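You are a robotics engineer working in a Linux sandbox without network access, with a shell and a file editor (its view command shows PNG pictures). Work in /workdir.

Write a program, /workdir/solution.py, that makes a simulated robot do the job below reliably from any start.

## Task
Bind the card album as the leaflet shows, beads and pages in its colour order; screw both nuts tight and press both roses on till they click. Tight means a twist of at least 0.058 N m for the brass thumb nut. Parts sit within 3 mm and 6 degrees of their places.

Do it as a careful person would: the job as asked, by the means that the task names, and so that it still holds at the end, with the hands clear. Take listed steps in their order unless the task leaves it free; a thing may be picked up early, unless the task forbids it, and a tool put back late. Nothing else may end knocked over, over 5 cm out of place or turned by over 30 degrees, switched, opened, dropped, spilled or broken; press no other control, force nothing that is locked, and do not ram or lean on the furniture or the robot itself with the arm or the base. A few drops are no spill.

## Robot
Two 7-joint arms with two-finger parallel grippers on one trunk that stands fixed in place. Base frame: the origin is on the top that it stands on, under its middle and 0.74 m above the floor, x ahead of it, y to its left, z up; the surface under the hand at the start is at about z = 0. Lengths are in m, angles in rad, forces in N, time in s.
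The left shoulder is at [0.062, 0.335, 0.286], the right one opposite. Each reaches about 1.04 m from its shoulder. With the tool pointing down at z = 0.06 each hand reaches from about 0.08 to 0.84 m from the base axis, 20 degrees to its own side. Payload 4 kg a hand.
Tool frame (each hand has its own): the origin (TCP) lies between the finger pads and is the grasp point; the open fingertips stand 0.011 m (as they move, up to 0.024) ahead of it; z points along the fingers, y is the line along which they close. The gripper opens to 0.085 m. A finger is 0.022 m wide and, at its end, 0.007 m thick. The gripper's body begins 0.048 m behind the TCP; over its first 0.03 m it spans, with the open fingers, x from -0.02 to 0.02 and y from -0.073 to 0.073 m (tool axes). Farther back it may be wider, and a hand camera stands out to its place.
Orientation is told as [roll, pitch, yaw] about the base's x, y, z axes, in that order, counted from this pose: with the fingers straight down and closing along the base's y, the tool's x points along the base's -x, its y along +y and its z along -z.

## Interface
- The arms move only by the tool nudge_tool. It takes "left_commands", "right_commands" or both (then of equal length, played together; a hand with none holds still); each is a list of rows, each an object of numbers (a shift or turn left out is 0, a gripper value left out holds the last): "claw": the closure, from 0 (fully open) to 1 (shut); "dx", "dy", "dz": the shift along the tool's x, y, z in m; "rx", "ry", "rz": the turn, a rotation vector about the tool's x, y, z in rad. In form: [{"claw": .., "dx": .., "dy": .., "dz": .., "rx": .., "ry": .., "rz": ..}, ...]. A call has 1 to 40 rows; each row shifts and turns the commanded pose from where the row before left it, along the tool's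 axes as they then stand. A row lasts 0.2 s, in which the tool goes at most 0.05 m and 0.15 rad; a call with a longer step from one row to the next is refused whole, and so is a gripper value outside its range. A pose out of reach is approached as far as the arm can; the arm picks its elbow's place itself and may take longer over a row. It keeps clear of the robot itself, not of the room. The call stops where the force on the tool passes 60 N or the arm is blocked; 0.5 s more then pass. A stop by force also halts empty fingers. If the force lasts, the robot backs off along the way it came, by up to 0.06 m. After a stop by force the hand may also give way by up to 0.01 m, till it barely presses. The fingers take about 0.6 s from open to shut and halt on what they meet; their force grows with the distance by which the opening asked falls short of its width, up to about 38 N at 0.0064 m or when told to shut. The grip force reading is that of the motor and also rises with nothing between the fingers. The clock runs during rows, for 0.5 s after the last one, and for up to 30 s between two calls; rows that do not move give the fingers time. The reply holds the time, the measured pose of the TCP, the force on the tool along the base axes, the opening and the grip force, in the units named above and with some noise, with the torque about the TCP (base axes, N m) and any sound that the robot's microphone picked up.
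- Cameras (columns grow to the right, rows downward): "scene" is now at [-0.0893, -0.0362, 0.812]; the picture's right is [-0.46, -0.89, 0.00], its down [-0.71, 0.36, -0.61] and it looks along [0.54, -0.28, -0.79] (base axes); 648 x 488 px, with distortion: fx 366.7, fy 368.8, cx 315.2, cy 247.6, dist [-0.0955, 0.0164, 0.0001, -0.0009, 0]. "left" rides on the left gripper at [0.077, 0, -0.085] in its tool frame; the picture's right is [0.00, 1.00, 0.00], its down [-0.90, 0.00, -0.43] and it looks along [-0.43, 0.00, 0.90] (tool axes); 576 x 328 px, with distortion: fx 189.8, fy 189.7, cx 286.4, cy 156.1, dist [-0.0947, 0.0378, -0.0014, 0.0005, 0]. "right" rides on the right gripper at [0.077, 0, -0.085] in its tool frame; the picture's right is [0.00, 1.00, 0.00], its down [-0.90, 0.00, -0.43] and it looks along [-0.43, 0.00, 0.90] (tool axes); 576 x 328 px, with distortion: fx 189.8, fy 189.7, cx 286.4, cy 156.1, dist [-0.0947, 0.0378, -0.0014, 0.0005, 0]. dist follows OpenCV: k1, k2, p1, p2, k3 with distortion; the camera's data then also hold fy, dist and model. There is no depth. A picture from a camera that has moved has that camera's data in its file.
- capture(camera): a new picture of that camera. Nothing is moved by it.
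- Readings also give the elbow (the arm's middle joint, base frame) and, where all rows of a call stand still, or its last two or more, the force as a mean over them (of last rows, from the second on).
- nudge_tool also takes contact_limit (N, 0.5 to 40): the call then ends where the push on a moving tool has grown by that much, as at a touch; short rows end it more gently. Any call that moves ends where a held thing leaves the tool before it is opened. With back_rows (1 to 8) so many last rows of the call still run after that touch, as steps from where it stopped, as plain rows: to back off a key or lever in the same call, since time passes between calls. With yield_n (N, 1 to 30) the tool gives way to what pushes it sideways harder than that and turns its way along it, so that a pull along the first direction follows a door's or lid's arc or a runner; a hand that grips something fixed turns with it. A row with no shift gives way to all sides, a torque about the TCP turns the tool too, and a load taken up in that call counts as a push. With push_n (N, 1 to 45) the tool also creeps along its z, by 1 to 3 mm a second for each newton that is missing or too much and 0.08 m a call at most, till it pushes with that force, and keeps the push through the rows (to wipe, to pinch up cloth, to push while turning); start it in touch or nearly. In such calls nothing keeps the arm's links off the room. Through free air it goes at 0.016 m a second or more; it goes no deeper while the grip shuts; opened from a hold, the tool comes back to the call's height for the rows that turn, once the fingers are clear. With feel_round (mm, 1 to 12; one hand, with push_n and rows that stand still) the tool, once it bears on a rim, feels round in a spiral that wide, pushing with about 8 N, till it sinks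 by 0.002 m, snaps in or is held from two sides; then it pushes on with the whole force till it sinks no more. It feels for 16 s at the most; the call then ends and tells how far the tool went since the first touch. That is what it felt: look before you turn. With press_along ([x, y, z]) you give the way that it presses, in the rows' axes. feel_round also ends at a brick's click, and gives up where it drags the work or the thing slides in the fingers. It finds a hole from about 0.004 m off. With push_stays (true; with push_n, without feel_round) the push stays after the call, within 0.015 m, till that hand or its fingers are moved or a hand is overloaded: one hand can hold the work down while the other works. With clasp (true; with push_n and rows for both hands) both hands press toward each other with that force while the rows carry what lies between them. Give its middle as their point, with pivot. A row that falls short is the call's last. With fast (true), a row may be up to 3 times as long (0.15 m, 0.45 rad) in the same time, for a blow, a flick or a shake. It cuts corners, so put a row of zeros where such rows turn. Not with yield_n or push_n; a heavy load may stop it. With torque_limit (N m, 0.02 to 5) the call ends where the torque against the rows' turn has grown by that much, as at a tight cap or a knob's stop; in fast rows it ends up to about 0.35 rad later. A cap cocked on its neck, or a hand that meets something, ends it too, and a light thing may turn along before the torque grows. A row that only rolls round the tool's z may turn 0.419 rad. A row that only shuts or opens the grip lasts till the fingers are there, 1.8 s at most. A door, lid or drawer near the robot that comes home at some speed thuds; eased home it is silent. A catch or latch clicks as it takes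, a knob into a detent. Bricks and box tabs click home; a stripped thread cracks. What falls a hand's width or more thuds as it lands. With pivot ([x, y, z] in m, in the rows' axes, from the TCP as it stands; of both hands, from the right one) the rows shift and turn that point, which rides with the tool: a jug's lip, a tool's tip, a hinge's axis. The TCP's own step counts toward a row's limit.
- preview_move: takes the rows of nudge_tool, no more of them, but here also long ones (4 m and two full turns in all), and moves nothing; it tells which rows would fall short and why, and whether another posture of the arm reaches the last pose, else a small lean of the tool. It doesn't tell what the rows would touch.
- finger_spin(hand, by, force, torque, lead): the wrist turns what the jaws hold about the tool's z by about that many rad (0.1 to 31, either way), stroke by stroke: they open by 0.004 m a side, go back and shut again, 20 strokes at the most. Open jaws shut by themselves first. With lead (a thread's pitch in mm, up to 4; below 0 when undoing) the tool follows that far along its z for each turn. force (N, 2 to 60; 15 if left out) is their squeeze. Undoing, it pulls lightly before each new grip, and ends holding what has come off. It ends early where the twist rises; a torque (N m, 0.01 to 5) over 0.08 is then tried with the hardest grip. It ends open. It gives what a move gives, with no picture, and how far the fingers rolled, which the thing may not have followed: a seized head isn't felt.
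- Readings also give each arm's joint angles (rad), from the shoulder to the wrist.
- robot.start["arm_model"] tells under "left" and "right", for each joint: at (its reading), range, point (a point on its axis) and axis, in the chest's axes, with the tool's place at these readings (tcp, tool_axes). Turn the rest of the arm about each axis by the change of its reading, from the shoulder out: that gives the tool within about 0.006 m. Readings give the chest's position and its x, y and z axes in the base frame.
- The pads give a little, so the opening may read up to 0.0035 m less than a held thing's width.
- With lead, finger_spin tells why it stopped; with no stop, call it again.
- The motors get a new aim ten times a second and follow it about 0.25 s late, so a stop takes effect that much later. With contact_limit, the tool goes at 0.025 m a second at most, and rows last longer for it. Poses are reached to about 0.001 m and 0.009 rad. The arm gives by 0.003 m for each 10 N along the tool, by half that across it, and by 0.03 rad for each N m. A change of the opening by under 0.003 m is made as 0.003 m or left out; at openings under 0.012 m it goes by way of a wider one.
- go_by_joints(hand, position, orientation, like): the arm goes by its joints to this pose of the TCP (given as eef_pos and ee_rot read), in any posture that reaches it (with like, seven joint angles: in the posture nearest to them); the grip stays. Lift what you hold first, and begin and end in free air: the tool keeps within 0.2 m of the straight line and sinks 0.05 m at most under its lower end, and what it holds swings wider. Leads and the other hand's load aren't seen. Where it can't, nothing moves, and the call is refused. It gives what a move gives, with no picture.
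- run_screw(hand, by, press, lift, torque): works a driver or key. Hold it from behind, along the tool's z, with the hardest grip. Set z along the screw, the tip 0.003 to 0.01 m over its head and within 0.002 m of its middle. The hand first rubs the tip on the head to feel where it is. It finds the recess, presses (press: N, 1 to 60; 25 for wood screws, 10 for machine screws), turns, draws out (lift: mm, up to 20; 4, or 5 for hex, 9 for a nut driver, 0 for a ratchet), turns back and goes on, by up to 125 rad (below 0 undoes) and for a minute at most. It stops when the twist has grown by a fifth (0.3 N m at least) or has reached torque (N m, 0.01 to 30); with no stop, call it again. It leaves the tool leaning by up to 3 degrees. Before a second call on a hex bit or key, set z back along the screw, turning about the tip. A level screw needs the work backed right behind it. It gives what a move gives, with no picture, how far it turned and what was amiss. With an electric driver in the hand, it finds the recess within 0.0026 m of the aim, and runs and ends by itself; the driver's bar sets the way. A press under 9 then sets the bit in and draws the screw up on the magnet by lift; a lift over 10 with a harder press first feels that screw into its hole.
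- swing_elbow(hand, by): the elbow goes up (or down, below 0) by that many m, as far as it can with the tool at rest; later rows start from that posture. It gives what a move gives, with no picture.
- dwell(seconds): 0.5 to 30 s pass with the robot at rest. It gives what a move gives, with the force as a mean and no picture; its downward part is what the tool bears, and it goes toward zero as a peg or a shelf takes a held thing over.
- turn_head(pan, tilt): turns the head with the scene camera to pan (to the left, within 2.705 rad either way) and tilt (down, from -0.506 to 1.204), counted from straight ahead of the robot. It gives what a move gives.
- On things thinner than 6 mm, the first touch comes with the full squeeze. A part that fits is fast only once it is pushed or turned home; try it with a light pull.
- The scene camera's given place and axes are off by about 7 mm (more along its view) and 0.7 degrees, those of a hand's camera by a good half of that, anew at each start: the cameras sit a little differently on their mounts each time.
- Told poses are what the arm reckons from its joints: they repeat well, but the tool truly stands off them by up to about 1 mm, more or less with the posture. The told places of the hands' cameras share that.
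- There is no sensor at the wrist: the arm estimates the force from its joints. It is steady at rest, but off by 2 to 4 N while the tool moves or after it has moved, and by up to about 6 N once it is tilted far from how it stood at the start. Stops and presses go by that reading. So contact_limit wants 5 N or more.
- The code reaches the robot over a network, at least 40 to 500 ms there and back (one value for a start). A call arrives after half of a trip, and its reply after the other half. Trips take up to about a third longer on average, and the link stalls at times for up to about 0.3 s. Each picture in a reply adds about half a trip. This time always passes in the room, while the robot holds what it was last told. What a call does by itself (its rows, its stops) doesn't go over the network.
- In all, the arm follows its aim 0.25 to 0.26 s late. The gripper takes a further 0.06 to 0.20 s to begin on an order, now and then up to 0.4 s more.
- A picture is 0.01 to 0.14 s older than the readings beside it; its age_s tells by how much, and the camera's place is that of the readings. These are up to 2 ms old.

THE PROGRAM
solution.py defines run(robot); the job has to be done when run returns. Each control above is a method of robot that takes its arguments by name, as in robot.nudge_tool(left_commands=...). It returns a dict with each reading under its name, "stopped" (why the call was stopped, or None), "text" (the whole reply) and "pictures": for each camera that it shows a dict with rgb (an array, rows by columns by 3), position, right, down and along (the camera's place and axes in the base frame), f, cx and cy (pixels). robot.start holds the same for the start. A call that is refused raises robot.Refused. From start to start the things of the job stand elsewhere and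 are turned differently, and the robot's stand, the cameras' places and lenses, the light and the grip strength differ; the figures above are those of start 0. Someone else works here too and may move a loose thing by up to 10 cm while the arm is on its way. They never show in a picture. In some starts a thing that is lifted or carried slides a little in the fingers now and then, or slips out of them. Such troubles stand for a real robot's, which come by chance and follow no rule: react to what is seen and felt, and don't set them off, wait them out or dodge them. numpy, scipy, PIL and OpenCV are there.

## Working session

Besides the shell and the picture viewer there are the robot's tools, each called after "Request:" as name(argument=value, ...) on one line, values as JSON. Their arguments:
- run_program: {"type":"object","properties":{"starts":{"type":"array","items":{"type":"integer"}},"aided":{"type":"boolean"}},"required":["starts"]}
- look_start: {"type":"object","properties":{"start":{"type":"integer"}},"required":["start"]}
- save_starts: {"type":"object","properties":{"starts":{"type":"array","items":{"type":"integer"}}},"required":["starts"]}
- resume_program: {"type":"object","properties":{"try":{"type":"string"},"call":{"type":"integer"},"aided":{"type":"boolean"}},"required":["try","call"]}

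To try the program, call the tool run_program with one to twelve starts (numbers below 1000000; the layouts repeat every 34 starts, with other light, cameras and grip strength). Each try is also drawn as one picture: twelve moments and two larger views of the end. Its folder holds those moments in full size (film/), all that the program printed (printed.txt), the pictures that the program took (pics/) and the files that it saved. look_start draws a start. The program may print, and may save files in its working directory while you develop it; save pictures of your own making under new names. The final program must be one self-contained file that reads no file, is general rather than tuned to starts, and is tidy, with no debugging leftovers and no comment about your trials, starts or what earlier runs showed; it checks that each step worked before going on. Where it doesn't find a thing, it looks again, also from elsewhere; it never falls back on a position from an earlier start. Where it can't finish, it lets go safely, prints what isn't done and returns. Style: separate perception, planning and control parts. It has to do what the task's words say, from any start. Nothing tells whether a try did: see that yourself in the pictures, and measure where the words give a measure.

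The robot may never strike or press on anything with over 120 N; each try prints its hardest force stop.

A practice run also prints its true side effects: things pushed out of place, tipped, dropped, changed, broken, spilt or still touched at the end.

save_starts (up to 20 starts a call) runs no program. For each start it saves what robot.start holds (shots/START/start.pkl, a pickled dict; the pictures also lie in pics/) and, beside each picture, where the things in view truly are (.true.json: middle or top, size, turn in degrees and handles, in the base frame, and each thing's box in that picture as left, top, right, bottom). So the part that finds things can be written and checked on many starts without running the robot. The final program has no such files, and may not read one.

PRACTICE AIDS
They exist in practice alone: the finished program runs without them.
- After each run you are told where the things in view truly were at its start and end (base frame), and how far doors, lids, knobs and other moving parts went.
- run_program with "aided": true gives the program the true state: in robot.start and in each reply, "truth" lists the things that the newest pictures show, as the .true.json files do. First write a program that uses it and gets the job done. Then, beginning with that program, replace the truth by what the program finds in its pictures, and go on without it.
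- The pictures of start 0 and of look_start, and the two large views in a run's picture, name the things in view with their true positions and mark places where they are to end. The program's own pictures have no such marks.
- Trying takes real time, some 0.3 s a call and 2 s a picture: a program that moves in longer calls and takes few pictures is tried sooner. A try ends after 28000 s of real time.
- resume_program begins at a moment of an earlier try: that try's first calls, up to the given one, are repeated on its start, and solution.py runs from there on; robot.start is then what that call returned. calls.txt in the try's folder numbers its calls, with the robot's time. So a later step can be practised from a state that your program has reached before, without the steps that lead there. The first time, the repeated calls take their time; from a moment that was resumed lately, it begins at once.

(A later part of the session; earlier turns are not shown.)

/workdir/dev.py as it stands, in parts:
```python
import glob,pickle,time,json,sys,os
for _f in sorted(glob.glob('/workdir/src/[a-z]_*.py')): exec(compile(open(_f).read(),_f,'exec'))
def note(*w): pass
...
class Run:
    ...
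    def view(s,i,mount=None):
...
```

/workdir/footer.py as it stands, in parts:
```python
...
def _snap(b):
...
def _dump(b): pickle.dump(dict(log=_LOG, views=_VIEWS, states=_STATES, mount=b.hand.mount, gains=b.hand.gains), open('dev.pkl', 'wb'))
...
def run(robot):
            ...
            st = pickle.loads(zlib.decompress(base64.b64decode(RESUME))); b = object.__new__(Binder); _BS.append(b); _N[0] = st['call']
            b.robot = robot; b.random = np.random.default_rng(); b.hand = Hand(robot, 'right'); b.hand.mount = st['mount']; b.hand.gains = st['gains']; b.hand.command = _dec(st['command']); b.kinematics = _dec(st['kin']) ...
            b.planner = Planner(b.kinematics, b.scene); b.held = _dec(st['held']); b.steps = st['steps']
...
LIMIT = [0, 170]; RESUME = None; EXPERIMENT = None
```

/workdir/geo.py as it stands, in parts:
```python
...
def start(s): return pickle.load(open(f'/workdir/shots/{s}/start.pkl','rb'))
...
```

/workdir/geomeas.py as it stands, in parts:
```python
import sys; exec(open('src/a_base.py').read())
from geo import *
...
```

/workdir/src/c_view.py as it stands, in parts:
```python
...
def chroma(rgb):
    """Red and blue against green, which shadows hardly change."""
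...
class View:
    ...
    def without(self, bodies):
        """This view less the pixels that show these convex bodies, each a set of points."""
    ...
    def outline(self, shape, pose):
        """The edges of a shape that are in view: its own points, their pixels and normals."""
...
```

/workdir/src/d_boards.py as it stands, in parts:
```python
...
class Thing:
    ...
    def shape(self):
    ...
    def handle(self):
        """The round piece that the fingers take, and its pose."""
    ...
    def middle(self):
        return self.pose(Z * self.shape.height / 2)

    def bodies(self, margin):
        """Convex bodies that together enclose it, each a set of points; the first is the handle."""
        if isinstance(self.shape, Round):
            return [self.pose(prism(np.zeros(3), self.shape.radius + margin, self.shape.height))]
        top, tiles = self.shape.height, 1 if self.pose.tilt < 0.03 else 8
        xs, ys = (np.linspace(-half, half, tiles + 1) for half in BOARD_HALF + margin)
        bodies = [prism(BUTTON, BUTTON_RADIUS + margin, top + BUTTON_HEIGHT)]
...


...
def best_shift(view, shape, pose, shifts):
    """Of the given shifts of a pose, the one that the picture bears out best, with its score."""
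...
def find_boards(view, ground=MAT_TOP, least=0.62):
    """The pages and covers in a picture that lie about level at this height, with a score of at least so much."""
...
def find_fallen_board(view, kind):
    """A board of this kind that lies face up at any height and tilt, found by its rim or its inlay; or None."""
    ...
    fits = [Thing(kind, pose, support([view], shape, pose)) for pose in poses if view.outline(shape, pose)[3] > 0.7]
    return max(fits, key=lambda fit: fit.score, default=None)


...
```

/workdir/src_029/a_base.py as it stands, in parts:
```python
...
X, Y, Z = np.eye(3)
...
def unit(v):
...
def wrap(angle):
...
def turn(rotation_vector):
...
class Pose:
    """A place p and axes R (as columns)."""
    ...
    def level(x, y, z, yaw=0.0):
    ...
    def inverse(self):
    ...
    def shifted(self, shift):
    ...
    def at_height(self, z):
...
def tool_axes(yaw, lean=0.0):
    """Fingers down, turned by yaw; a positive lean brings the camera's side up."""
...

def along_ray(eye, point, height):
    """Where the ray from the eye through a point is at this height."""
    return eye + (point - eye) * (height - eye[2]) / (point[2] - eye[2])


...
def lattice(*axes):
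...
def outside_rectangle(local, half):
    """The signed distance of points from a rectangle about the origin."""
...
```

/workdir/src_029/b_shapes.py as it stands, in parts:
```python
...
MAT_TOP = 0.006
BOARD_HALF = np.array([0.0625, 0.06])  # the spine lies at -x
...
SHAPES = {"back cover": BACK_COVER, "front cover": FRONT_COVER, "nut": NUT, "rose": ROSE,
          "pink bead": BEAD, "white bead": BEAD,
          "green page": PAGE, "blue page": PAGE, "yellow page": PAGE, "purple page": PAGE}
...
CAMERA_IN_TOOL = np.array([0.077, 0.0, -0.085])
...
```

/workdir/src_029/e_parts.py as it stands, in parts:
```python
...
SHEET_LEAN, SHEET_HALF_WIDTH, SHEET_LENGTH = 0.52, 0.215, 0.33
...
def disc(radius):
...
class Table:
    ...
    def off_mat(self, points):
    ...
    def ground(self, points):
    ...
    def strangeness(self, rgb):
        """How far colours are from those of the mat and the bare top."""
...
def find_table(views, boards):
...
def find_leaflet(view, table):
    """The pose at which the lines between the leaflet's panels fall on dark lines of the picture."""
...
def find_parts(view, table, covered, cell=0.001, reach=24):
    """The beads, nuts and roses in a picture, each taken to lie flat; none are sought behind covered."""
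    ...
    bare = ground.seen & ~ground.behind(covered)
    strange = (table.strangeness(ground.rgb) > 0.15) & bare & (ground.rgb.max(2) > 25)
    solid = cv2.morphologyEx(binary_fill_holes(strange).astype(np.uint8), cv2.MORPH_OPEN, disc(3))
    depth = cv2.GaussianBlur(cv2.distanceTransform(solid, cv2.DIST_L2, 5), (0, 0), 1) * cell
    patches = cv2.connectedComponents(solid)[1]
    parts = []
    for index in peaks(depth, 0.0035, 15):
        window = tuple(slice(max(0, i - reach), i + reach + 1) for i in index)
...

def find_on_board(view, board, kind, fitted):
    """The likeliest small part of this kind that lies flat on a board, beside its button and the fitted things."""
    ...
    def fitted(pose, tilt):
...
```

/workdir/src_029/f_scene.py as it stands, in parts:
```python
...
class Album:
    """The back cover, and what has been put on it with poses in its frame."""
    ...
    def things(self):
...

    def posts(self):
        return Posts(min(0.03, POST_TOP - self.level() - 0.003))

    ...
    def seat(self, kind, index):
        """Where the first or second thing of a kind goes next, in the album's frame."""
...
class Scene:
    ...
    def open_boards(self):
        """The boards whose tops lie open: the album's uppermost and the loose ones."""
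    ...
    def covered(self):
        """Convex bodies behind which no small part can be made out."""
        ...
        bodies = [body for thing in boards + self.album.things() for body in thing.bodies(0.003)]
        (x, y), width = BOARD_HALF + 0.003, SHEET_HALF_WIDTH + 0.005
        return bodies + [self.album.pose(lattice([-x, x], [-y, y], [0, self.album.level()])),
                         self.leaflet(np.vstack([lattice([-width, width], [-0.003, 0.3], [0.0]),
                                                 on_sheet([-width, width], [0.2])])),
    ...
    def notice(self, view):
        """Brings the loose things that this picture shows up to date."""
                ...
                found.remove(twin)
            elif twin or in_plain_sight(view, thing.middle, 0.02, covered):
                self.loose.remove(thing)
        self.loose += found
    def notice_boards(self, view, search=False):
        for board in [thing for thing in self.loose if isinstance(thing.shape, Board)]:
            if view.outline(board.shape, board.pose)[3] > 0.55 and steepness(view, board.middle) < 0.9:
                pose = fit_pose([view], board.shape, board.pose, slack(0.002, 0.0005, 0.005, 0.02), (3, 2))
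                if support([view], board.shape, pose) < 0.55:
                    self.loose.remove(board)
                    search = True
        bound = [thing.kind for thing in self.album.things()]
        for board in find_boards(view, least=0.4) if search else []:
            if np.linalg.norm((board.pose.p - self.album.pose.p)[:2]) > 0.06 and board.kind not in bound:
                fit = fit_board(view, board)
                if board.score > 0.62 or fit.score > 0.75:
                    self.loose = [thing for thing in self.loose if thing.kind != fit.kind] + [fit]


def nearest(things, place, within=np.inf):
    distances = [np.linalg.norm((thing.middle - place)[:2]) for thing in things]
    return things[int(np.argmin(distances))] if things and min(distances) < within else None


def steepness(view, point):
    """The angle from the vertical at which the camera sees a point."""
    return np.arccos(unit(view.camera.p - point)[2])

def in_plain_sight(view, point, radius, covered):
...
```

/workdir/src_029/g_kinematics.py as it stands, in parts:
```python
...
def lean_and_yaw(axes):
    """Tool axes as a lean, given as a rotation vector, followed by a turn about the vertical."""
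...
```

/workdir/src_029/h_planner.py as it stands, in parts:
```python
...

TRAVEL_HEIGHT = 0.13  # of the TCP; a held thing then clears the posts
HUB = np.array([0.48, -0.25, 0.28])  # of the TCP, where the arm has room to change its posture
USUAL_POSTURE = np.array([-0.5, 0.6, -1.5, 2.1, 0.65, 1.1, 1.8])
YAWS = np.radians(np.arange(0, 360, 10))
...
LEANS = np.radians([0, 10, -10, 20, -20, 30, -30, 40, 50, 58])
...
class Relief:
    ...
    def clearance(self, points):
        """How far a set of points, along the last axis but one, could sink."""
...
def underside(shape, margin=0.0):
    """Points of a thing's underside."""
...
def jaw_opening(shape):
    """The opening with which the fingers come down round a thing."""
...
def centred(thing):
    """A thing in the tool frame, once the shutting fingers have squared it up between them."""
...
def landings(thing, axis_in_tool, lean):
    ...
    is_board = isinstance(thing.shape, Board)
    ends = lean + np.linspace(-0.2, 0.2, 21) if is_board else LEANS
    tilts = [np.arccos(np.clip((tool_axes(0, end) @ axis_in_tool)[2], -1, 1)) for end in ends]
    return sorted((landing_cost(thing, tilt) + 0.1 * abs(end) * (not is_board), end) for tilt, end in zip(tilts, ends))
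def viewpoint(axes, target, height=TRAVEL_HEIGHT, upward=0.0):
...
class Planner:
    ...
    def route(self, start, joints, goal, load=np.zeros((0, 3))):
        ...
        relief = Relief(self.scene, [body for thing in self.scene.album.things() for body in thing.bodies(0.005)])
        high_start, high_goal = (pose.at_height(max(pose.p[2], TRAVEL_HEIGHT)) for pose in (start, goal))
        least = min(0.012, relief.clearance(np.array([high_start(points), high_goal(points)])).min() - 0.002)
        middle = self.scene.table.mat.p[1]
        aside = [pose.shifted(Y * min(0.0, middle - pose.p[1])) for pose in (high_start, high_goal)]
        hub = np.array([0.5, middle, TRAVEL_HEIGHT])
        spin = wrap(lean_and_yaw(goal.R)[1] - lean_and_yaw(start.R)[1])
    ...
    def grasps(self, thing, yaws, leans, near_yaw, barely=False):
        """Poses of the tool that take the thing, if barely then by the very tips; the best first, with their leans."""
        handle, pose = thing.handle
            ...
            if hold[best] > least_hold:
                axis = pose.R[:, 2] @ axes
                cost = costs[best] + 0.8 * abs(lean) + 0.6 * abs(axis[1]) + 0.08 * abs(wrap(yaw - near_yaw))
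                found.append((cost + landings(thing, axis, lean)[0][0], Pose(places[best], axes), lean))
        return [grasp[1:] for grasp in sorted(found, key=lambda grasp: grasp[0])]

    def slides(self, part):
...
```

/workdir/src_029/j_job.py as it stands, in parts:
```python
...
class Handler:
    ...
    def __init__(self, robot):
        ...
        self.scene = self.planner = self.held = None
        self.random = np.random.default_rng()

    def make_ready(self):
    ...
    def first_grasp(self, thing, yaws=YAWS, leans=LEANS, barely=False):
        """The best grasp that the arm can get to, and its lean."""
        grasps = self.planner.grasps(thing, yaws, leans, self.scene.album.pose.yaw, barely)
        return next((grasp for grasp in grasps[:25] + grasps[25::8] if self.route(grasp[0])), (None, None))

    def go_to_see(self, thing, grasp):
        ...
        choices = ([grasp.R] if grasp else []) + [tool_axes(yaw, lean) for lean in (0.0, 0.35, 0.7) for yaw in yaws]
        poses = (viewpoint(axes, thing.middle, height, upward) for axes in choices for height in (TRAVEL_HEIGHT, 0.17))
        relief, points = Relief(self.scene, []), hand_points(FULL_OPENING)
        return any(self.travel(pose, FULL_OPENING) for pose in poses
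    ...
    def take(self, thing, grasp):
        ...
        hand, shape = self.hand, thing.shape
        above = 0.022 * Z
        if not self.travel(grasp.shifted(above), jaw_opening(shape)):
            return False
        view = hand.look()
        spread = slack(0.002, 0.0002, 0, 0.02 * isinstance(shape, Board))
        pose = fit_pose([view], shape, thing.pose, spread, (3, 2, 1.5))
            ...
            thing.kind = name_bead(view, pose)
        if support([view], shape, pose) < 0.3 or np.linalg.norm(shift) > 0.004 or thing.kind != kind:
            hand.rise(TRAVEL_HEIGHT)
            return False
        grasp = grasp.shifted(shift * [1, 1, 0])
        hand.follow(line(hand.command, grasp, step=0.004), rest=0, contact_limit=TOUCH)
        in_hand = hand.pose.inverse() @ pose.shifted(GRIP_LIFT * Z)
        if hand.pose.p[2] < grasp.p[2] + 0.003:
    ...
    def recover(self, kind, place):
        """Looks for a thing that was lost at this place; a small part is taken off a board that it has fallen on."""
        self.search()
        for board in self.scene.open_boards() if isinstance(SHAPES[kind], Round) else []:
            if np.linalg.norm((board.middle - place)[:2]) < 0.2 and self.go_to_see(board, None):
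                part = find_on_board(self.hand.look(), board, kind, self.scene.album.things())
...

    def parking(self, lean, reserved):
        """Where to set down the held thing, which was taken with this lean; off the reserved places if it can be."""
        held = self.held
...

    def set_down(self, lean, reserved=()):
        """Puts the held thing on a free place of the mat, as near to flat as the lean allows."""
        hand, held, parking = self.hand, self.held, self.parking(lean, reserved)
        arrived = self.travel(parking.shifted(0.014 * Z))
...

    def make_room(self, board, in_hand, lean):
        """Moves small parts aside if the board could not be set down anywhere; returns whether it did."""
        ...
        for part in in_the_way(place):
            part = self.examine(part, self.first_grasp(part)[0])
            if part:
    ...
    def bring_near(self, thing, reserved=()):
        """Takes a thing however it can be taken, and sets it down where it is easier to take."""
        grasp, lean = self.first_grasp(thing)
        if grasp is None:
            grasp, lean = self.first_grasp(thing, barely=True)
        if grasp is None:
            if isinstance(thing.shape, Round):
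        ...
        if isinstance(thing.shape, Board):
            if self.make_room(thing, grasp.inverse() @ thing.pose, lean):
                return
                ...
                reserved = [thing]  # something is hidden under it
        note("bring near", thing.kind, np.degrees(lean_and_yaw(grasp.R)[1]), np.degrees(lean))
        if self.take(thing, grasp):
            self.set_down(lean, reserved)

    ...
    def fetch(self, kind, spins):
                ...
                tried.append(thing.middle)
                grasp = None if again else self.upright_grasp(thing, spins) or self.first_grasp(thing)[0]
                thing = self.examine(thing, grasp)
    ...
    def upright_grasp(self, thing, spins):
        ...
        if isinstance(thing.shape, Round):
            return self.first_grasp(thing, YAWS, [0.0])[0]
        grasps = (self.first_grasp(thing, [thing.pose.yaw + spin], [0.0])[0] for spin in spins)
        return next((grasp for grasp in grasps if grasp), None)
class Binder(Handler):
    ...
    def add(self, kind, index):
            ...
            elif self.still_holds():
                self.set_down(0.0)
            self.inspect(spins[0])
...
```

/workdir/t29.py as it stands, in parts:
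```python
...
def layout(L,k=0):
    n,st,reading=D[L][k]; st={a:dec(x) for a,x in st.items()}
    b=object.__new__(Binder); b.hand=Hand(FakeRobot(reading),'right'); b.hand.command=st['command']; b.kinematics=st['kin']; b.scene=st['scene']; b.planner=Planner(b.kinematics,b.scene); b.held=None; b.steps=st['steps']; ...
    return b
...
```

```bash
cd /workdir; cat ed.py | head -20; cat > /tmp/p1.py <<'E'
def sub(f,a,b):
    p='/workdir/src/'+f; s=open(p).read(); assert s.count(a)==1,(f,a,s.count(a)); open(p,'w').write(s.replace(a,b))
# boards
sub('d_boards.py','''        top, tiles = self.shape.height, 1 if self.pose.tilt < 0.03 else 8
''','''        top, tiles = self.shape.height, 1 if self.pose.tilt < 0.03 else 8 if self.pose.tilt < 0.3 else 40
''')
sub('d_boards.py','''        return self.pose(Z * self.shape.height / 2)

''','''        return self.pose(Z * self.shape.height / 2)

    @property
    def is_aloft(self):
        """Whether it lies on or against something tall."""
        return self.middle[2] > 0.025

''')
sub('d_boards.py','''    return max(fits, key=lambda fit: fit.score, default=None)
''','''    return max((fit for fit in fits if fit.score > 0.72), key=lambda fit: fit.score, default=None)
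''')
# parts
sub('e_parts.py','''    strange = (table.strangeness(ground.rgb) > 0.15) & bare & (ground.rgb.max(2) > 25)
    solid = cv2.morphologyEx(binary_fill_holes(strange).astype(np.uint8), cv2.MORPH_OPEN, disc(3))
''','''    strange = (table.strangeness(ground.rgb) > 0.15) & bare & (ground.rgb.max(2) > 25)
    wood_like = np.linalg.norm(chroma(ground.rgb) - table.shades[1], axis=2) < 0.15
    on_mat = table.off_mat(along_ray(ground.eye, ground.points, MAT_TOP)) < -0.005
    filled = binary_fill_holes(strange | wood_like & on_mat & bare)
    solid = cv2.morphologyEx(filled.astype(np.uint8), cv2.MORPH_OPEN, disc(3))
''')
sub('e_parts.py','''def find_on_board(''','''def outline_shows(view, part):
    """Whether a small part's edges show near its place, however little its colour stands out."""
    return best_shift(view, part.shape, part.pose, lattice(*[np.linspace(-0.0045, 0.0045, 9)] * 2, [0.0]))[0] > 0.6


def find_on_board(''')
sub('a_base.py','''    """Where the ray from the eye through a point is at this height."""
    return eye + (point - eye) * (height - eye[2]) / (point[2] - eye[2])''','''    """Where the rays from the eye through points are at this height."""
    return eye + (points - eye) * (height - eye[2]) / (points[..., 2:] - eye[2])''')
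sub('a_base.py','def along_ray(eye, point, height)','def along_ray(eye, points, height)')
# scene
sub('f_scene.py','''    def posts(self):
''','''    def block(self):
        """The corners of the stack of its boards, with a margin."""
        return self.pose(lattice(*zip(-BOARD_HALF - 0.003, BOARD_HALF + 0.003), [0, self.level()]))

    def posts(self):
''')
sub('f_scene.py','''        (x, y), width = BOARD_HALF + 0.003, SHEET_HALF_WIDTH + 0.005
        return bodies + [self.album.pose(lattice([-x, x], [-y, y], [0, self.album.level()])),
''','''        width = SHEET_HALF_WIDTH + 0.005
        return bodies + [self.album.block(),
''')
sub('f_scene.py','''            elif twin or in_plain_sight(view, thing.middle, 0.02, covered):
''','''            elif twin or in_plain_sight(view, thing.middle, 0.02, covered) and not outline_shows(view, thing):
''')
sub('f_scene.py','''            if view.outline(board.shape, board.pose)[3] > 0.55 and steepness(view, board.middle) < 0.9:
''','''            faced = steepness(view, board.middle, board.pose.R[:, 2]) < 0.9
            if faced and view.outline(board.shape, board.pose)[3] > 0.55:
''')
sub('f_scene.py','''                    search = True
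        bound = [thing.kind for thing in self.album.things()]
        for board in find_boards(view, least=0.4) if search else []:
''','''                    search = True
        if search:
            self.seek_boards(view)

    def seek_boards(self, view):
        """Adds the boards that lie about level on the table, and any missing one that has fallen against something."""
        bound = [thing.kind for thing in self.album.things()]
        for board in find_boards(view, least=0.4):
''')
sub('f_scene.py','''if thing.kind != fit.kind] + [fit]
''','''if thing.kind != fit.kind] + [fit]
        known = bound + [thing.kind for thing in self.loose]
        for kind in [kind for kind, shape in SHAPES.items() if isinstance(shape, Board) and kind not in known]:
            fallen = find_fallen_board(view, kind)
            if fallen and np.linalg.norm(fallen.middle - self.open_boards()[0].middle) > 0.007:
                self.loose.append(fallen)
''')
sub('f_scene.py','''def steepness(view, point):
    """The angle from the vertical at which the camera sees a point."""
    return np.arccos(unit(view.camera.p - point)[2])''','''def steepness(view, point, normal=Z):
    """The angle from a surface's normal at which the camera sees a point of it."""
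    return np.arccos(unit(view.camera.p - point) @ normal)''')
# planner
sub('h_planner.py','''TRAVEL_HEIGHT = 0.13  # of the TCP; a held thing then clears the posts
''','''TRAVEL_HEIGHT = 0.13  # of the TCP; a held thing then clears the posts
LAST_LOOK = 0.022 * Z  # from a grasp to where the hand stops for a last look
''')
sub('h_planner.py','''    ends = lean + np.linspace(-0.2, 0.2, 21) if is_board else LEANS
''','''    levelling = np.clip(np.arctan2(axis_in_tool[0], -axis_in_tool[2]), LEANS.min(), LEANS.max())
    ends = (levelling if thing.is_aloft else lean) + np.linspace(-0.2, 0.2, 21) if is_board else LEANS
''')
E
python /tmp/p1.py; cat > /tmp/q.py <<'E'
from dev import *
for lean in (.5,-.3):
    ax=tool_axes(.7,lean); a=Z@ax; print(lean,a,np.arctan2(a[0],-a[2]))
E
PYTHONPATH=. python /tmp/q.py; grep -n "landings(" src/*.py
```

```text
def sub(f,a,b,n=1):
    f=f if '/' in f or f.endswith('.py') else __import__('glob').glob(f'/workdir/src/{f}_*.py')[0]
    s=open(f).read(); assert a in s,(f,a); open(f,'w').write(s.replace(a,b,n))
def between(f,a,b,new):
    f=f if '/' in f or f.endswith('.py') else __import__('glob').glob(f'/workdir/src/{f}_*.py')[0]
    s=open(f).read(); i=s.index(a); j=s.index(b,i+1) if b else len(s); open(f,'w').write(s[:i]+new+s[j:])
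src/h_planner.py:86:def landings(thing, axis_in_tool, lean):
src/h_planner.py:171:                found.append((cost + landings(thing, axis, lean)[0][0], Pose(places[best], axes), lean))
src/j_job.py:204:        ends = [end for _, end in landings(held, held.pose.R[:, 2], lean)[:4]]
src/j_job.py:231:        lean, start = landings(board, in_hand.R[:, 2], lean)[0][1], self.hand.commandTraceback (most recent call last):
  File "/tmp/q.py", line 1, in <module>
    from dev import *
  File "/workdir/dev.py", line 2, in <module>
    for _f in sorted(glob.glob('/workdir/src/[a-z]_*.py')): exec(compile(open(_f).read(),_f,'exec'))
                                                            ~~~~^^^^^^^^^^^^^^^^^^^^^^^^^^^^^^^^^^^^
  File "/workdir/src/a_base.py", line 9, in <module>
    import cv2
ModuleNotFoundError: No module named 'cv2'
```

```bash
cd /workdir; cat > /tmp/p2.py <<'E'
def sub(f,a,b):
    p='/workdir/src/'+f; s=open(p).read(); assert s.count(a)==1,(f,a,s.count(a)); open(p,'w').write(s.replace(a,b))
H='h_planner.py'; J='j_job.py'
sub(H,'''def landings(thing, axis_in_tool, lean):
    """The leans at which to set down a thing that was taken with this lean, as (cost, lean), the best first."""''','''def landings(thing, axis_in_tool):
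    """The leans at which to set down a thing that sits so in the hand, as (cost, lean), the best first."""''')
sub(H,'''    levelling = np.clip(np.arctan2(axis_in_tool[0], -axis_in_tool[2]), LEANS.min(), LEANS.max())
    ends = (levelling if thing.is_aloft else lean) + np.linspace(-0.2, 0.2, 21) if is_board else LEANS
''','''    levelling = np.clip(np.arctan2(axis_in_tool[0], -axis_in_tool[2]), -0.6, 1.17)
    ends = levelling + np.linspace(-0.04, 0.04, 5) if is_board else LEANS
''')
sub(H,'''        """Poses of the tool that take the thing, if barely then by the very tips; the best first, with their leans."""''','''        """Poses of the tool that take the thing, if barely then by the very tips; the best first."""''')
sub(H,'''                axis = pose.R[:, 2] @ axes
                cost = costs[best] + 0.8 * abs(lean) + 0.6 * abs(axis[1]) + 0.08 * abs(wrap(yaw - near_yaw))
                found.append((cost + landings(thing, axis, lean)[0][0], Pose(places[best], axes), lean))
        return [grasp[1:] for grasp in sorted(found, key=lambda grasp: grasp[0])]
''','''                grasp, axis = Pose(places[best], axes), pose.R[:, 2] @ axes
                sight = np.linspace(middle + handle.radius * axes[:, 0], grasp(CAMERA_IN_TOOL) + LAST_LOOK, 30)[8:]
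                cost = costs[best] + 0.8 * abs(lean) + 0.6 * abs(axis[1]) + 0.08 * abs(wrap(yaw - near_yaw))
                found.append((cost + landings(thing, axis)[0][0] + 0.6 * (relief.clearance(sight) < 0), grasp))
        return [grasp for _, grasp in sorted(found, key=lambda found: found[0])]
''')
sub(H,'''        high_start, high_goal = (pose.at_height(max(pose.p[2], TRAVEL_HEIGHT)) for pose in (start, goal))
''','''        height = max([TRAVEL_HEIGHT] + [thing.pose(underside(thing.shape))[:, 2].max() + 0.05
                                        for thing in self.scene.loose])
        high_start, high_goal = (pose.at_height(max(pose.p[2], height)) for pose in (start, goal))
''')
sub(H,"hub = np.array([0.5, middle, TRAVEL_HEIGHT])","hub = np.array([0.5, middle, height])")
sub(J,'''        """The best grasp that the arm can get to, and its lean."""''','''        """The best grasp that the arm can get to, or None."""''')
sub(J,"if self.route(grasp[0])), (None, None))","if self.route(grasp)), None)")
sub(J,'''        poses = (viewpoint(axes, thing.middle, height, upward) for axes in choices for height in (TRAVEL_HEIGHT, 0.17))
''','''        heights = np.array([TRAVEL_HEIGHT, 0.17]) + thing.is_aloft * thing.middle[2]
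        poses = (viewpoint(axes, thing.middle, height, upward) for axes in choices for height in heights)
''')
sub(J,'''        above = 0.022 * Z
        if not self.travel(grasp.shifted(above), jaw_opening(shape)):
            return False
        view = hand.look()
''','''        if not self.travel(grasp.shifted(LAST_LOOK), jaw_opening(shape)):
            return False
        album = self.scene.album
        on_album = outside_rectangle(album.pose.inverse()(thing.middle), BOARD_HALF) < 0
        view = hand.look().without([] if on_album or thing.is_aloft else [album.block()])
        clear = max(TRAVEL_HEIGHT, grasp.p[2] + 0.095 - thing.pose(underside(shape))[:, 2].min())
''')
sub(J,'''thing.kind != kind:
            hand.rise(TRAVEL_HEIGHT)''','''thing.kind != kind:
            hand.rise(clear)''')
sub(J,'''                hand.rise(TRAVEL_HEIGHT)
                return self.still_holds()
            hand.set_opening(jaw_opening(shape))
        hand.rise(TRAVEL_HEIGHT)
''','''                hand.rise(clear)
                return self.still_holds()
            hand.set_opening(jaw_opening(shape))
        hand.rise(clear)
''')
sub(J,'''        """Looks for a thing that was lost at this place; a small part is taken off a board that it has fallen on."""
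        self.search()
        for board in self.scene.open_boards() if isinstance(SHAPES[kind], Round) else []:
''','''        """Looks for a thing that was lost at this place, and takes it off whatever it has fallen on."""
        self.losses += 1
        if self.losses > 20:
            raise GaveUp(f"things keep slipping from the fingers, last the {kind}")
        self.search()
        if isinstance(SHAPES[kind], Board):
            self.take_down_board(kind)
        else:
            self.take_part_off_board(kind, place)

    def take_down_board(self, kind):
        """Lays a board that leans on the album or the leaflet flat on the mat."""
        for _ in range(6):
            board = next((thing for thing in self.scene.loose if thing.kind == kind), None)
            if board is None:
                self.search()
            elif not board.is_aloft and np.linalg.norm((board.middle - self.scene.album.pose.p)[:2]) > 0.12:
                return
            elif board := self.examine(board, None):
                self.bring_near(board)

    def take_part_off_board(self, kind, place):
        for board in self.scene.open_boards():
''')
sub(J,'''        self.random = np.random.default_rng()
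''','''        self.random, self.losses = np.random.default_rng(), 0
''')
sub(J,'''    def parking(self, lean, reserved):
        """Where to set down the held thing, which was taken with this lean; off the reserved places if it can be."""''','''    def parking(self, reserved):
        """Where to set down the held thing; off the reserved places if it can be."""''')
sub(J,"landings(held, held.pose.R[:, 2], lean)[:4]","landings(held, held.pose.R[:, 2])[:4]")
sub(J,'''    def set_down(self, lean, reserved=()):
        """Puts the held thing on a free place of the mat, as near to flat as the lean allows."""
        hand, held, parking = self.hand, self.held, self.parking(lean, reserved)''','''    def set_down(self, reserved=()):
        """Puts the held thing on a free place of the mat, as near to flat as the grip allows."""
        hand, held, parking = self.hand, self.held, self.parking(reserved)''')
sub(J,"def make_room(self, board, in_hand, lean):","def make_room(self, board, in_hand):")
sub(J,"landings(board, in_hand.R[:, 2], lean)[0][1]","landings(board, in_hand.R[:, 2])[0][1]")
sub(J,"self.examine(part, self.first_grasp(part)[0])","self.examine(part, self.first_grasp(part))")
sub(J,'''        grasp, lean = self.first_grasp(thing)
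        if grasp is None:
            grasp, lean = self.first_grasp(thing, barely=True)
''','''        grasp = self.first_grasp(thing) or self.first_grasp(thing, barely=True)
''')
sub(J,"grasp.inverse() @ thing.pose, lean):","grasp.inverse() @ thing.pose):")
sub(J,"np.degrees(lean_and_yaw(grasp.R)[1]), np.degrees(lean))","np.degrees(lean_and_yaw(grasp.R)[1]), np.degrees(lean_and_yaw(grasp.R)[0]))")
sub(J,"self.set_down(lean, reserved)","self.set_down(reserved)")
sub(J,"grasp = None if again else self.upright_grasp(thing, spins) or self.first_grasp(thing)[0]","grasp = None if again or searches else self.upright_grasp(thing, spins) or self.first_grasp(thing)")
sub(J,"return self.first_grasp(thing, YAWS, [0.0])[0]","return self.first_grasp(thing, YAWS, [0.0])")
sub(J,"[thing.pose.yaw + spin], [0.0])[0] for spin","[thing.pose.yaw + spin], [0.0]) for spin")
s=open('/workdir/src/'+J).read(); assert s.count('self.set_down(0.0)')==2; open('/workdir/src/'+J,'w').write(s.replace('self.set_down(0.0)','self.set_down()'))
E
python /tmp/p2.py; cp /tmp/q.py t48.py; python t48.py; grep -n "lean" src/j_job.py; sed -i "s/b.random = np.random.default_rng(); b.hand/b.random = np.random.default_rng(); b.losses = 0; b.hand/" footer.py; sed -i "s/b.random=np.random.default_rng()/b.random=np.random.default_rng(); b.losses=0/" dev.py; cat t29.py
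```

```text
0.5 [ 0.4794  0.     -0.8776] 0.5
-0.3 [-0.2955  0.     -0.9553] -0.3
9:SURVEY = [Pose(np.array(place), tool_axes(np.radians(yaw), lean)) for *place, yaw, lean in (
105:            if not self.travel(Pose(HUB, tool_axes(lean_and_yaw(hand.pose.R)[1])), FULL_OPENING):
112:    def first_grasp(self, thing, yaws=YAWS, leans=LEANS, barely=False):
114:        grasps = self.planner.grasps(thing, yaws, leans, self.scene.album.pose.yaw, barely)
120:        yaw = lean_and_yaw(grasp.R)[1] if grasp else self.random.choice(YAWS)
122:        choices = ([grasp.R] if grasp else []) + [tool_axes(yaw, lean) for lean in (0.0, 0.35, 0.7) for yaw in yaws]
204:        """Lays a board that leans on the album or the leaflet flat on the mat."""
254:        lean, start = landings(board, in_hand.R[:, 2])[0][1], self.hand.command
255:        if next(self.planner.parkings(board, in_hand, lean, start), None):
259:                  self.planner.parkings(board, in_hand, lean, start, ignoring=parts)]
280:            note("slide", part.kind, shift, np.degrees(lean_and_yaw(press.R)[0]), np.degrees(lean_and_yaw(press.R)[1]))
301:        note("bring near", thing.kind, np.degrees(lean_and_yaw(grasp.R)[1]), np.degrees(lean_and_yaw(grasp.R)[0]))
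from dev import *
D=pickle.load(open('layouts.pkl','rb'))
def layout(L,k=0):
    n,st,reading=D[L][k]; st={a:dec(x) for a,x in st.items()}
    b=object.__new__(Binder); b.hand=Hand(FakeRobot(reading),'right'); b.hand.command=st['command']; b.kinematics=st['kin']; b.scene=st['scene']; b.planner=Planner(b.kinematics,b.scene); b.held=None; b.steps=st['steps']; b.random=np.random.default_rng(); b.name=n
    return b
if __name__=='__main__':
  for L in map(int,sys.argv[1:]):
    b=layout(L); out=[]
    for t in list(b.scene.loose):
        if isinstance(t.shape,Round):
            if b.upright_grasp(t,SPINS): continue
        elif b.upright_grasp(t,SPINS): continue
        G=b.planner.grasps(t,YAWS,LEANS,0.0); first=next((i for i,g in enumerate(G[:25]) if b.route(g[0])),None)
        out.append('%s%s(%.3f,%.3f) off%.0f n=%d first=%s'%('!! ' if first is None else '',t.kind,*t.middle[:2],b.scene.table.off_mat(t.middle)*1e3,len(G),first))
    print(L,b.name,' | '.join(out),flush=True)
```

```bash
cd /workdir; cat > /tmp/p3.py <<'E'
def sub(f,a,b):
    p='/workdir/src/'+f; s=open(p).read(); assert s.count(a)==1,(f,a,s.count(a)); open(p,'w').write(s.replace(a,b))
sub('j_job.py','''        """Lays a board that leans on the album or the leaflet flat on the mat."""
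        for _ in range(6):''','''        """Sees to it that a fallen board lies on the table, clear of the album."""
        for _ in range(7):''')
sub('j_job.py','''                self.bring_near(board)

    def take_part_off_board(self, kind, place):
''','''                self.bring_near(board)
        raise GaveUp(f"the {kind} has fallen where it can't be taken")

    def take_part_off_board(self, kind, place):
        """Sets a small part on the mat if it has fallen on a board near this place."""
''')
E
python /tmp/p3.py; sed -i 's/b.route(g\[0\])/b.route(g)/' t29.py; python mock.py | tail -3
cat > t49.py <<'E'
from t36 import *
from t29 import layout
p=Pics('029_start690'); vs=[p.view(n) for n in p.ns[1:8]]; table=find_table(vs,p.boards)
back=next(b for b in p.boards if b.kind=='back cover'); loose=[b for b in p.boards if b is not back and b.kind not in('green page','blue page')]
leaf,_=find_leaflet(p.view(p.ns[8]),table); A=Album(Pose.level(*back.pose.p[:2],MAT_TOP,back.pose.yaw))
for k in ['pink bead','green page','white bead']:
    for i in range(1 if 'page' in k else 2): A.fitted.append(Thing(k,A.seat(k,i)))
sc=Scene(table,leaf,A,loose)
for n in [n for n in p.ns if 181<=n<=215]:
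    v=p.view(n); t=time.time(); sc.notice_boards(v,True); sc.notice(v)
    print(n,[(t.kind,(t.middle*1e3).round(),round(np.degrees(t.pose.tilt)),round(float(t.score),2)) for t in sc.loose if t.kind=='blue page'],len(sc.loose),round(time.time()-t,1))
print([(t.kind,(t.middle*1e3).round()) for t in sc.loose])
b=layout(10); b.scene=sc; b.planner=Planner(b.kinematics,sc); t=next(t for t in sc.loose if t.kind=='blue page'); print(t.pose.R[:,2])
for barely in (False,True):
    t0=time.time(); G=b.planner.grasps(t,YAWS,LEANS,0,barely); print(len(G),time.time()-t0)
    for g in G[:6]:
        ih=g.inverse()@t.pose; print(g.p,np.degrees(lean_and_yaw(g.R)[1]).round(),np.degrees(np.arcsin(g.R[2,0])).round(),ih.R[:,2],g.inverse()(t.handle[1](Z*.005))*1e3,bool(b.route(g)),np.degrees(landings(t,ih.R[:,2])[0][1]))
g=b.first_grasp(t); b.held=centred(Thing(t.kind,g.inverse()@t.pose)); r=b.route(g.at_height(.17)) if 0 else b.planner.route(b.hand.command,b.hand.joints,g.at_height(.17)); b.hand.command=g.at_height(.17); b.hand.reading['right_joint angles']=r[1]; sc.loose.remove(t)
t0=time.time(); k=b.parking([t]); print(k.p,(k@b.held.pose).p,(k@b.held.pose).tilt,time.time()-t0)
E
python t49.py
```

```text
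GAUGE 0.05 0 0 0 rise 0 released 0
album True [0. 0. 0.] 0.0 1.0
[ 0.5964 -0.1375  0.22  ]
181 [] 4 0.9
183 [] 8 0.8
185 [('blue page', array([555., -86.,  47.]), 42, 0.78)] 9 1.4
187 [('blue page', array([555., -86.,  47.]), 42, 0.78)] 10 1.4
190 [('blue page', array([555., -86.,  47.]), 42, 0.78)] 12 0.9
192 [('blue page', array([555., -86.,  47.]), 42, 0.78)] 14 1.1
194 [('blue page', array([555., -86.,  47.]), 42, 0.78)] 14 1.4
196 [('blue page', array([555., -86.,  47.]), 42, 0.78)] 14 1.2
199 [('blue page', array([555., -86.,  47.]), 42, 0.78)] 14 0.9
201 [('blue page', array([555., -86.,  47.]), 42, 0.78)] 14 1.0
203 [('blue page', array([555., -86.,  47.]), 42, 0.78)] 14 1.2
205 [('blue page', array([555., -86.,  47.]), 42, 0.78)] 14 1.4
208 [('blue page', array([555., -86.,  47.]), 42, 0.78)] 14 1.0
210 [('blue page', array([555., -86.,  47.]), 42, 0.78)] 14 1.1
212 [('blue page', array([555., -86.,  47.]), 42, 0.78)] 14 1.3
[('blue page', array([555., -86.,  47.])), ('rose', array([ 384., -258.,   14.])), ('pink bead', array([385., -27.,  11.])), ('pink bead', array([418., -72.,  11.])), ('purple page', array([ 888., -259.,    8.])), ('rose', array([ 688., -356.,   14.])), ('nut', array([698., -62.,  12.])), ('nut', array([765., -26.,   6.])), ('pink bead', array([ 746., -349.,   11.])), ('white bead', array([ 738., -243.,   11.])), ('pink bead', array([ 728., -383.,   11.])), ('yellow page', array([ 296., -112.,    8.])), ('front cover', array([ 567., -313.,    7.])), ('white bead', array([ 428., -362.,   11.]))]
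[0.3198 0.582  0.7478]
9 0.18007946014404297
[ 0.5633 -0.0962  0.0922] 60.0 30.0 [-0.2011  0.014  -0.9795] [ 7.4504 -0.     22.8758] True -11.599498489560421
[ 0.5633 -0.0962  0.0923] -120.0 -30.0 [ 0.2011 -0.014  -0.9795] [-7.4347  0.     22.903 ] True 11.599498489560416
[ 0.5609 -0.1003  0.0985] 60.0 10.0 [-0.5239  0.014  -0.8517] [ 9.0484  0.     24.293 ] True -31.599498489560418
[ 0.5629 -0.0968  0.0939] 60.0 20.0 [-0.3681  0.014  -0.9297] [10.0179 -0.     22.5706] True -21.599498489560414
[ 0.5609 -0.1003  0.0985] -120.0 -10.0 [ 0.5239 -0.014  -0.8517] [-9.0484 -0.     24.293 ] True 31.59949848956041
[ 0.5629 -0.0968  0.094 ] -120.0 -20.0 [ 0.3681 -0.014  -0.9297] [-10.0071  -0.      22.6002] True 21.599498489560414
40 0.18181204795837402
[ 0.5603 -0.1014  0.0959] 60.0 30.0 [-0.2011  0.014  -0.9795] [ 0.4415  0.     23.0156] True -11.599498489560421
[ 0.5614 -0.0994  0.0961] 60.0 20.0 [-0.3681  0.014  -0.9297] [ 6.4407  0.     23.6274] True -21.599498489560414
[ 0.5614 -0.0994  0.0962] -120.0 -20.0 [ 0.3681 -0.014  -0.9297] [-6.4335  0.     23.6471] True 21.599498489560414
[ 0.5603 -0.1014  0.0966] -120.0 -30.0 [ 0.2011 -0.014  -0.9795] [-0.0761  0.     23.6484] True 11.599498489560416
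[ 0.5586 -0.1001  0.0958] 70.0 40.0 [-0.0221 -0.1015 -0.9946] [-3.2396 -0.     22.9739] True -1.2700665445049595
[ 0.5589 -0.1039  0.0991] 60.0 0.0 [-0.6639  0.014  -0.7478] [ 9.     -0.     22.9585] True -36.66929888837269
[ 0.7131 -0.1779  0.0374] [ 0.7308 -0.1468  0.006 ] 0.0 0.21213293075561523
```

```bash
cd /workdir; cat > exp17.py <<'E'
LIMIT[1]=700
_put=Binder.put_on; _DROPS={}; _RNG=np.random.default_rng(5)
def _put_on(b,seat,spin):
    kind=b.held.kind; A=b.scene.album
    if isinstance(b.held.shape,Board) and _DROPS.setdefault(kind,0)<2:
        _DROPS[kind]+=1; rng=np.random.default_rng(int(abs(b.robot.start['right_eef_pos'][0])*1e5)+sum(_DROPS.values()))
        for _ in range(20):
            a=rng.uniform(0,6.28); off=rng.uniform(.02,.08)*np.array([np.cos(a),np.sin(a),0])-[.02,0,0]
            g=Pose(A.pose(off),turn(Z*(A.pose.yaw+rng.uniform(-.4,.4)))).at_height(rng.uniform(.10,.125))@b.held.pose.inverse()
            if b.travel(g): break
        note('DROP',kind,off,g.p); b.hand.set_opening(.04); b.hand.set_opening(0.); b.still_holds(); note('RECOVERED',kind); _snap(b); _dump(b); LIMIT[0]=_T[0]
        return False
    return _put(b,seat,spin)
Binder.put_on=_put_on
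def _work(b):
    while b.steps[0][0]!='nut':
        b.add(*b.steps[0]); b.steps.pop(0)
Binder.work=_work
E
python build.py exp17.py; cat > t50.py <<'E'
from t36 import *
import dev
from multiprocessing import Pool
old={**dev.__dict__}; exec(open('src_029/e_parts.py').read(),old)
def job(name):
    p=Pics(name); vs=[p.view(n) for n in p.ns[1:8]]; table=find_table(vs,p.boards)
    back=next(b for b in p.boards if b.kind=='back cover'); loose=[b for b in p.boards if b is not back]
    leaf,_=find_leaflet(p.view(p.ns[8]),table)
    sc=Scene(table,leaf,Album(Pose.level(*back.pose.p[:2],MAT_TOP,back.pose.yaw)),loose); cov=sc.covered(); out=[]
    for i,v in enumerate(vs):
        a=old['find_parts'](v,table,cov); b=find_parts(v,table,cov)
        for x,y,w in ((a,b,'old'),(b,a,'new')):
            for t in x:
                o=nearest(y,t.middle,.003)
                if o is None or o.kind!=t.kind: out.append('%s v%d only %s: %s %s edge %.2f'%(name,i,w,t.kind,(t.middle*1e3).round(),outline_shows(v,t)))
        sc.notice(v)
    from collections import Counter
    return out+['%s %s'%(name,sorted(Counter(t.kind for t in sc.loose if isinstance(t.shape,Round)).items()))]
if __name__=='__main__':
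    names=[os.path.basename(d) for d in sorted(glob.glob('runs/02[589]_start*'))]
    for r in Pool(2).imap(job,names): print('\n'.join(r),flush=True)
E
(OMP_NUM_THREADS=1 nohup python t50.py > a.txt 2>&1 &)
```

```text
(no output)
```

Request:
run_program(starts=[690,703], aided=true)

```text
start 690: the program ran to its end; ended at 1463 s after 822 calls; force stops 0; side effects: none; picture: runs/030_start690/film.png
truly, at the start (base frame, m): album back cover middle [0.57, -0.152, 0.044], turned -1.0 degrees; spacer bead middle [0.418, -0.072, 0.011], turned 53.0 degrees; spacer bead middle [0.728, -0.383, 0.011], turned -88.0 degrees; album page middle [0.887, -0.07, 0.012], turned 137.0 degrees; spacer bead middle [0.469, -0.303, 0.011], turned -19.0 degrees; album page middle [0.267, -0.312, 0.012], turned 58.0 degrees; spacer bead middle [0.385, -0.026, 0.011], turned -38.0 degrees; spacer bead middle [0.746, -0.349, 0.011], turned 65.0 degrees; album page middle [0.296, -0.112, 0.012], turned 0.0 degrees; spacer bead middle [0.396, -0.189, 0.011], turned -92.0 degrees; spacer bead middle [0.429, -0.359, 0.011], turned -75.0 degrees; album page middle [0.888, -0.259, 0.012], turned -40.0 degrees; spacer bead middle [0.444, -0.204, 0.011], turned 142.0 degrees; spacer bead middle [0.452, -0.26, 0.011], turned -20.0 degrees; album front cover middle [0.567, -0.312, 0.013], turned 0.0 degrees; brass thumb nut middle [0.699, -0.064, 0.013], turned -57.0 degrees
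truly, at the end (base frame, m): album back cover middle [0.57, -0.153, 0.044], turned 0.0 degrees; spacer bead middle [0.52, -0.189, 0.041], turned 54.0 degrees; spacer bead middle [0.519, -0.117, 0.065], turned -89.0 degrees; album page middle [0.57, -0.152, 0.027], turned 0.0 degrees; spacer bead middle [0.52, -0.117, 0.028], turned -14.0 degrees; album page middle [0.57, -0.153, 0.039], turned 1.0 degrees; spacer bead middle [0.52, -0.117, 0.041], turned -39.0 degrees; spacer bead middle [0.519, -0.189, 0.065], turned 47.0 degrees; album page middle [0.569, -0.153, 0.052], turned 0.0 degrees; spacer bead middle [0.52, -0.188, 0.028], turned -91.0 degrees; spacer bead middle [0.519, -0.117, 0.053], turned -69.0 degrees; album page middle [0.57, -0.153, 0.064], turned 0.0 degrees; spacer bead middle [0.52, -0.189, 0.016], turned 142.0 degrees; spacer bead middle [0.52, -0.116, 0.016], turned -21.0 degrees; album front cover middle [0.57, -0.153, 0.077], turned 0.0 degrees; brass thumb nut middle [0.699, -0.064, 0.013], turned -57.0 degrees
The album is bound: both nuts came tight and both roses clicked.

start 703: the program ran to its end; ended at 1412 s after 811 calls; force stops 0; side effects: none; picture: runs/030_start703/film.png
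truly, at the start (base frame, m): album back cover middle [0.56, -0.15, 0.044], turned 0.0 degrees; spacer bead middle [0.406, -0.087, 0.011], turned 94.0 degrees; spacer bead middle [0.686, -0.2, 0.011], turned 137.0 degrees; album page middle [0.848, -0.094, 0.012], turned 133.0 degrees; spacer bead middle [0.745, -0.306, 0.011], turned -131.0 degrees; spacer bead middle [0.389, -0.195, 0.011], turned 0.0 degrees; album page middle [0.275, -0.293, 0.012], turned -92.0 degrees; spacer bead middle [0.59, -0.056, 0.011], turned 156.0 degrees; spacer bead middle [0.717, -0.239, 0.011], turned -88.0 degrees; album page middle [0.285, -0.115, 0.012], turned 1.0 degrees; spacer bead middle [0.461, -0.294, 0.011], turned -68.0 degrees; spacer bead middle [0.7, -0.308, 0.011], turned -118.0 degrees; album page middle [0.863, -0.296, 0.012], turned -3.0 degrees; spacer bead middle [0.423, -0.25, 0.011], turned 176.0 degrees; spacer bead middle [0.462, -0.221, 0.011], turned -159.0 degrees; album front cover middle [0.56, -0.31, 0.013], turned 1.0 degrees
truly, at the end (base frame, m): album back cover middle [0.561, -0.149, 0.044], turned 0.0 degrees; spacer bead middle [0.511, -0.114, 0.041], turned 99.0 degrees; spacer bead middle [0.511, -0.185, 0.041], turned 171.0 degrees; album page middle [0.561, -0.149, 0.027], turned 0.0 degrees; spacer bead middle [0.51, -0.114, 0.053], turned -131.0 degrees; spacer bead middle [0.511, -0.185, 0.028], turned 0.0 degrees; album page middle [0.561, -0.149, 0.039], turned 1.0 degrees; spacer bead middle [0.512, -0.186, 0.016], turned 158.0 degrees; spacer bead middle [0.51, -0.113, 0.065], turned -77.0 degrees; album page middle [0.561, -0.149, 0.052], turned 1.0 degrees; spacer bead middle [0.511, -0.114, 0.028], turned -68.0 degrees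; spacer bead middle [0.511, -0.185, 0.053], turned -88.0 degrees; album page middle [0.561, -0.148, 0.064], turned 1.0 degrees; spacer bead middle [0.511, -0.185, 0.065], turned 159.0 degrees; spacer bead middle [0.51, -0.113, 0.016], turned -157.0 degrees; album front cover middle [0.561, -0.149, 0.077], turned 0.0 degrees
The album is bound: both nuts came tight and both roses clicked.
```

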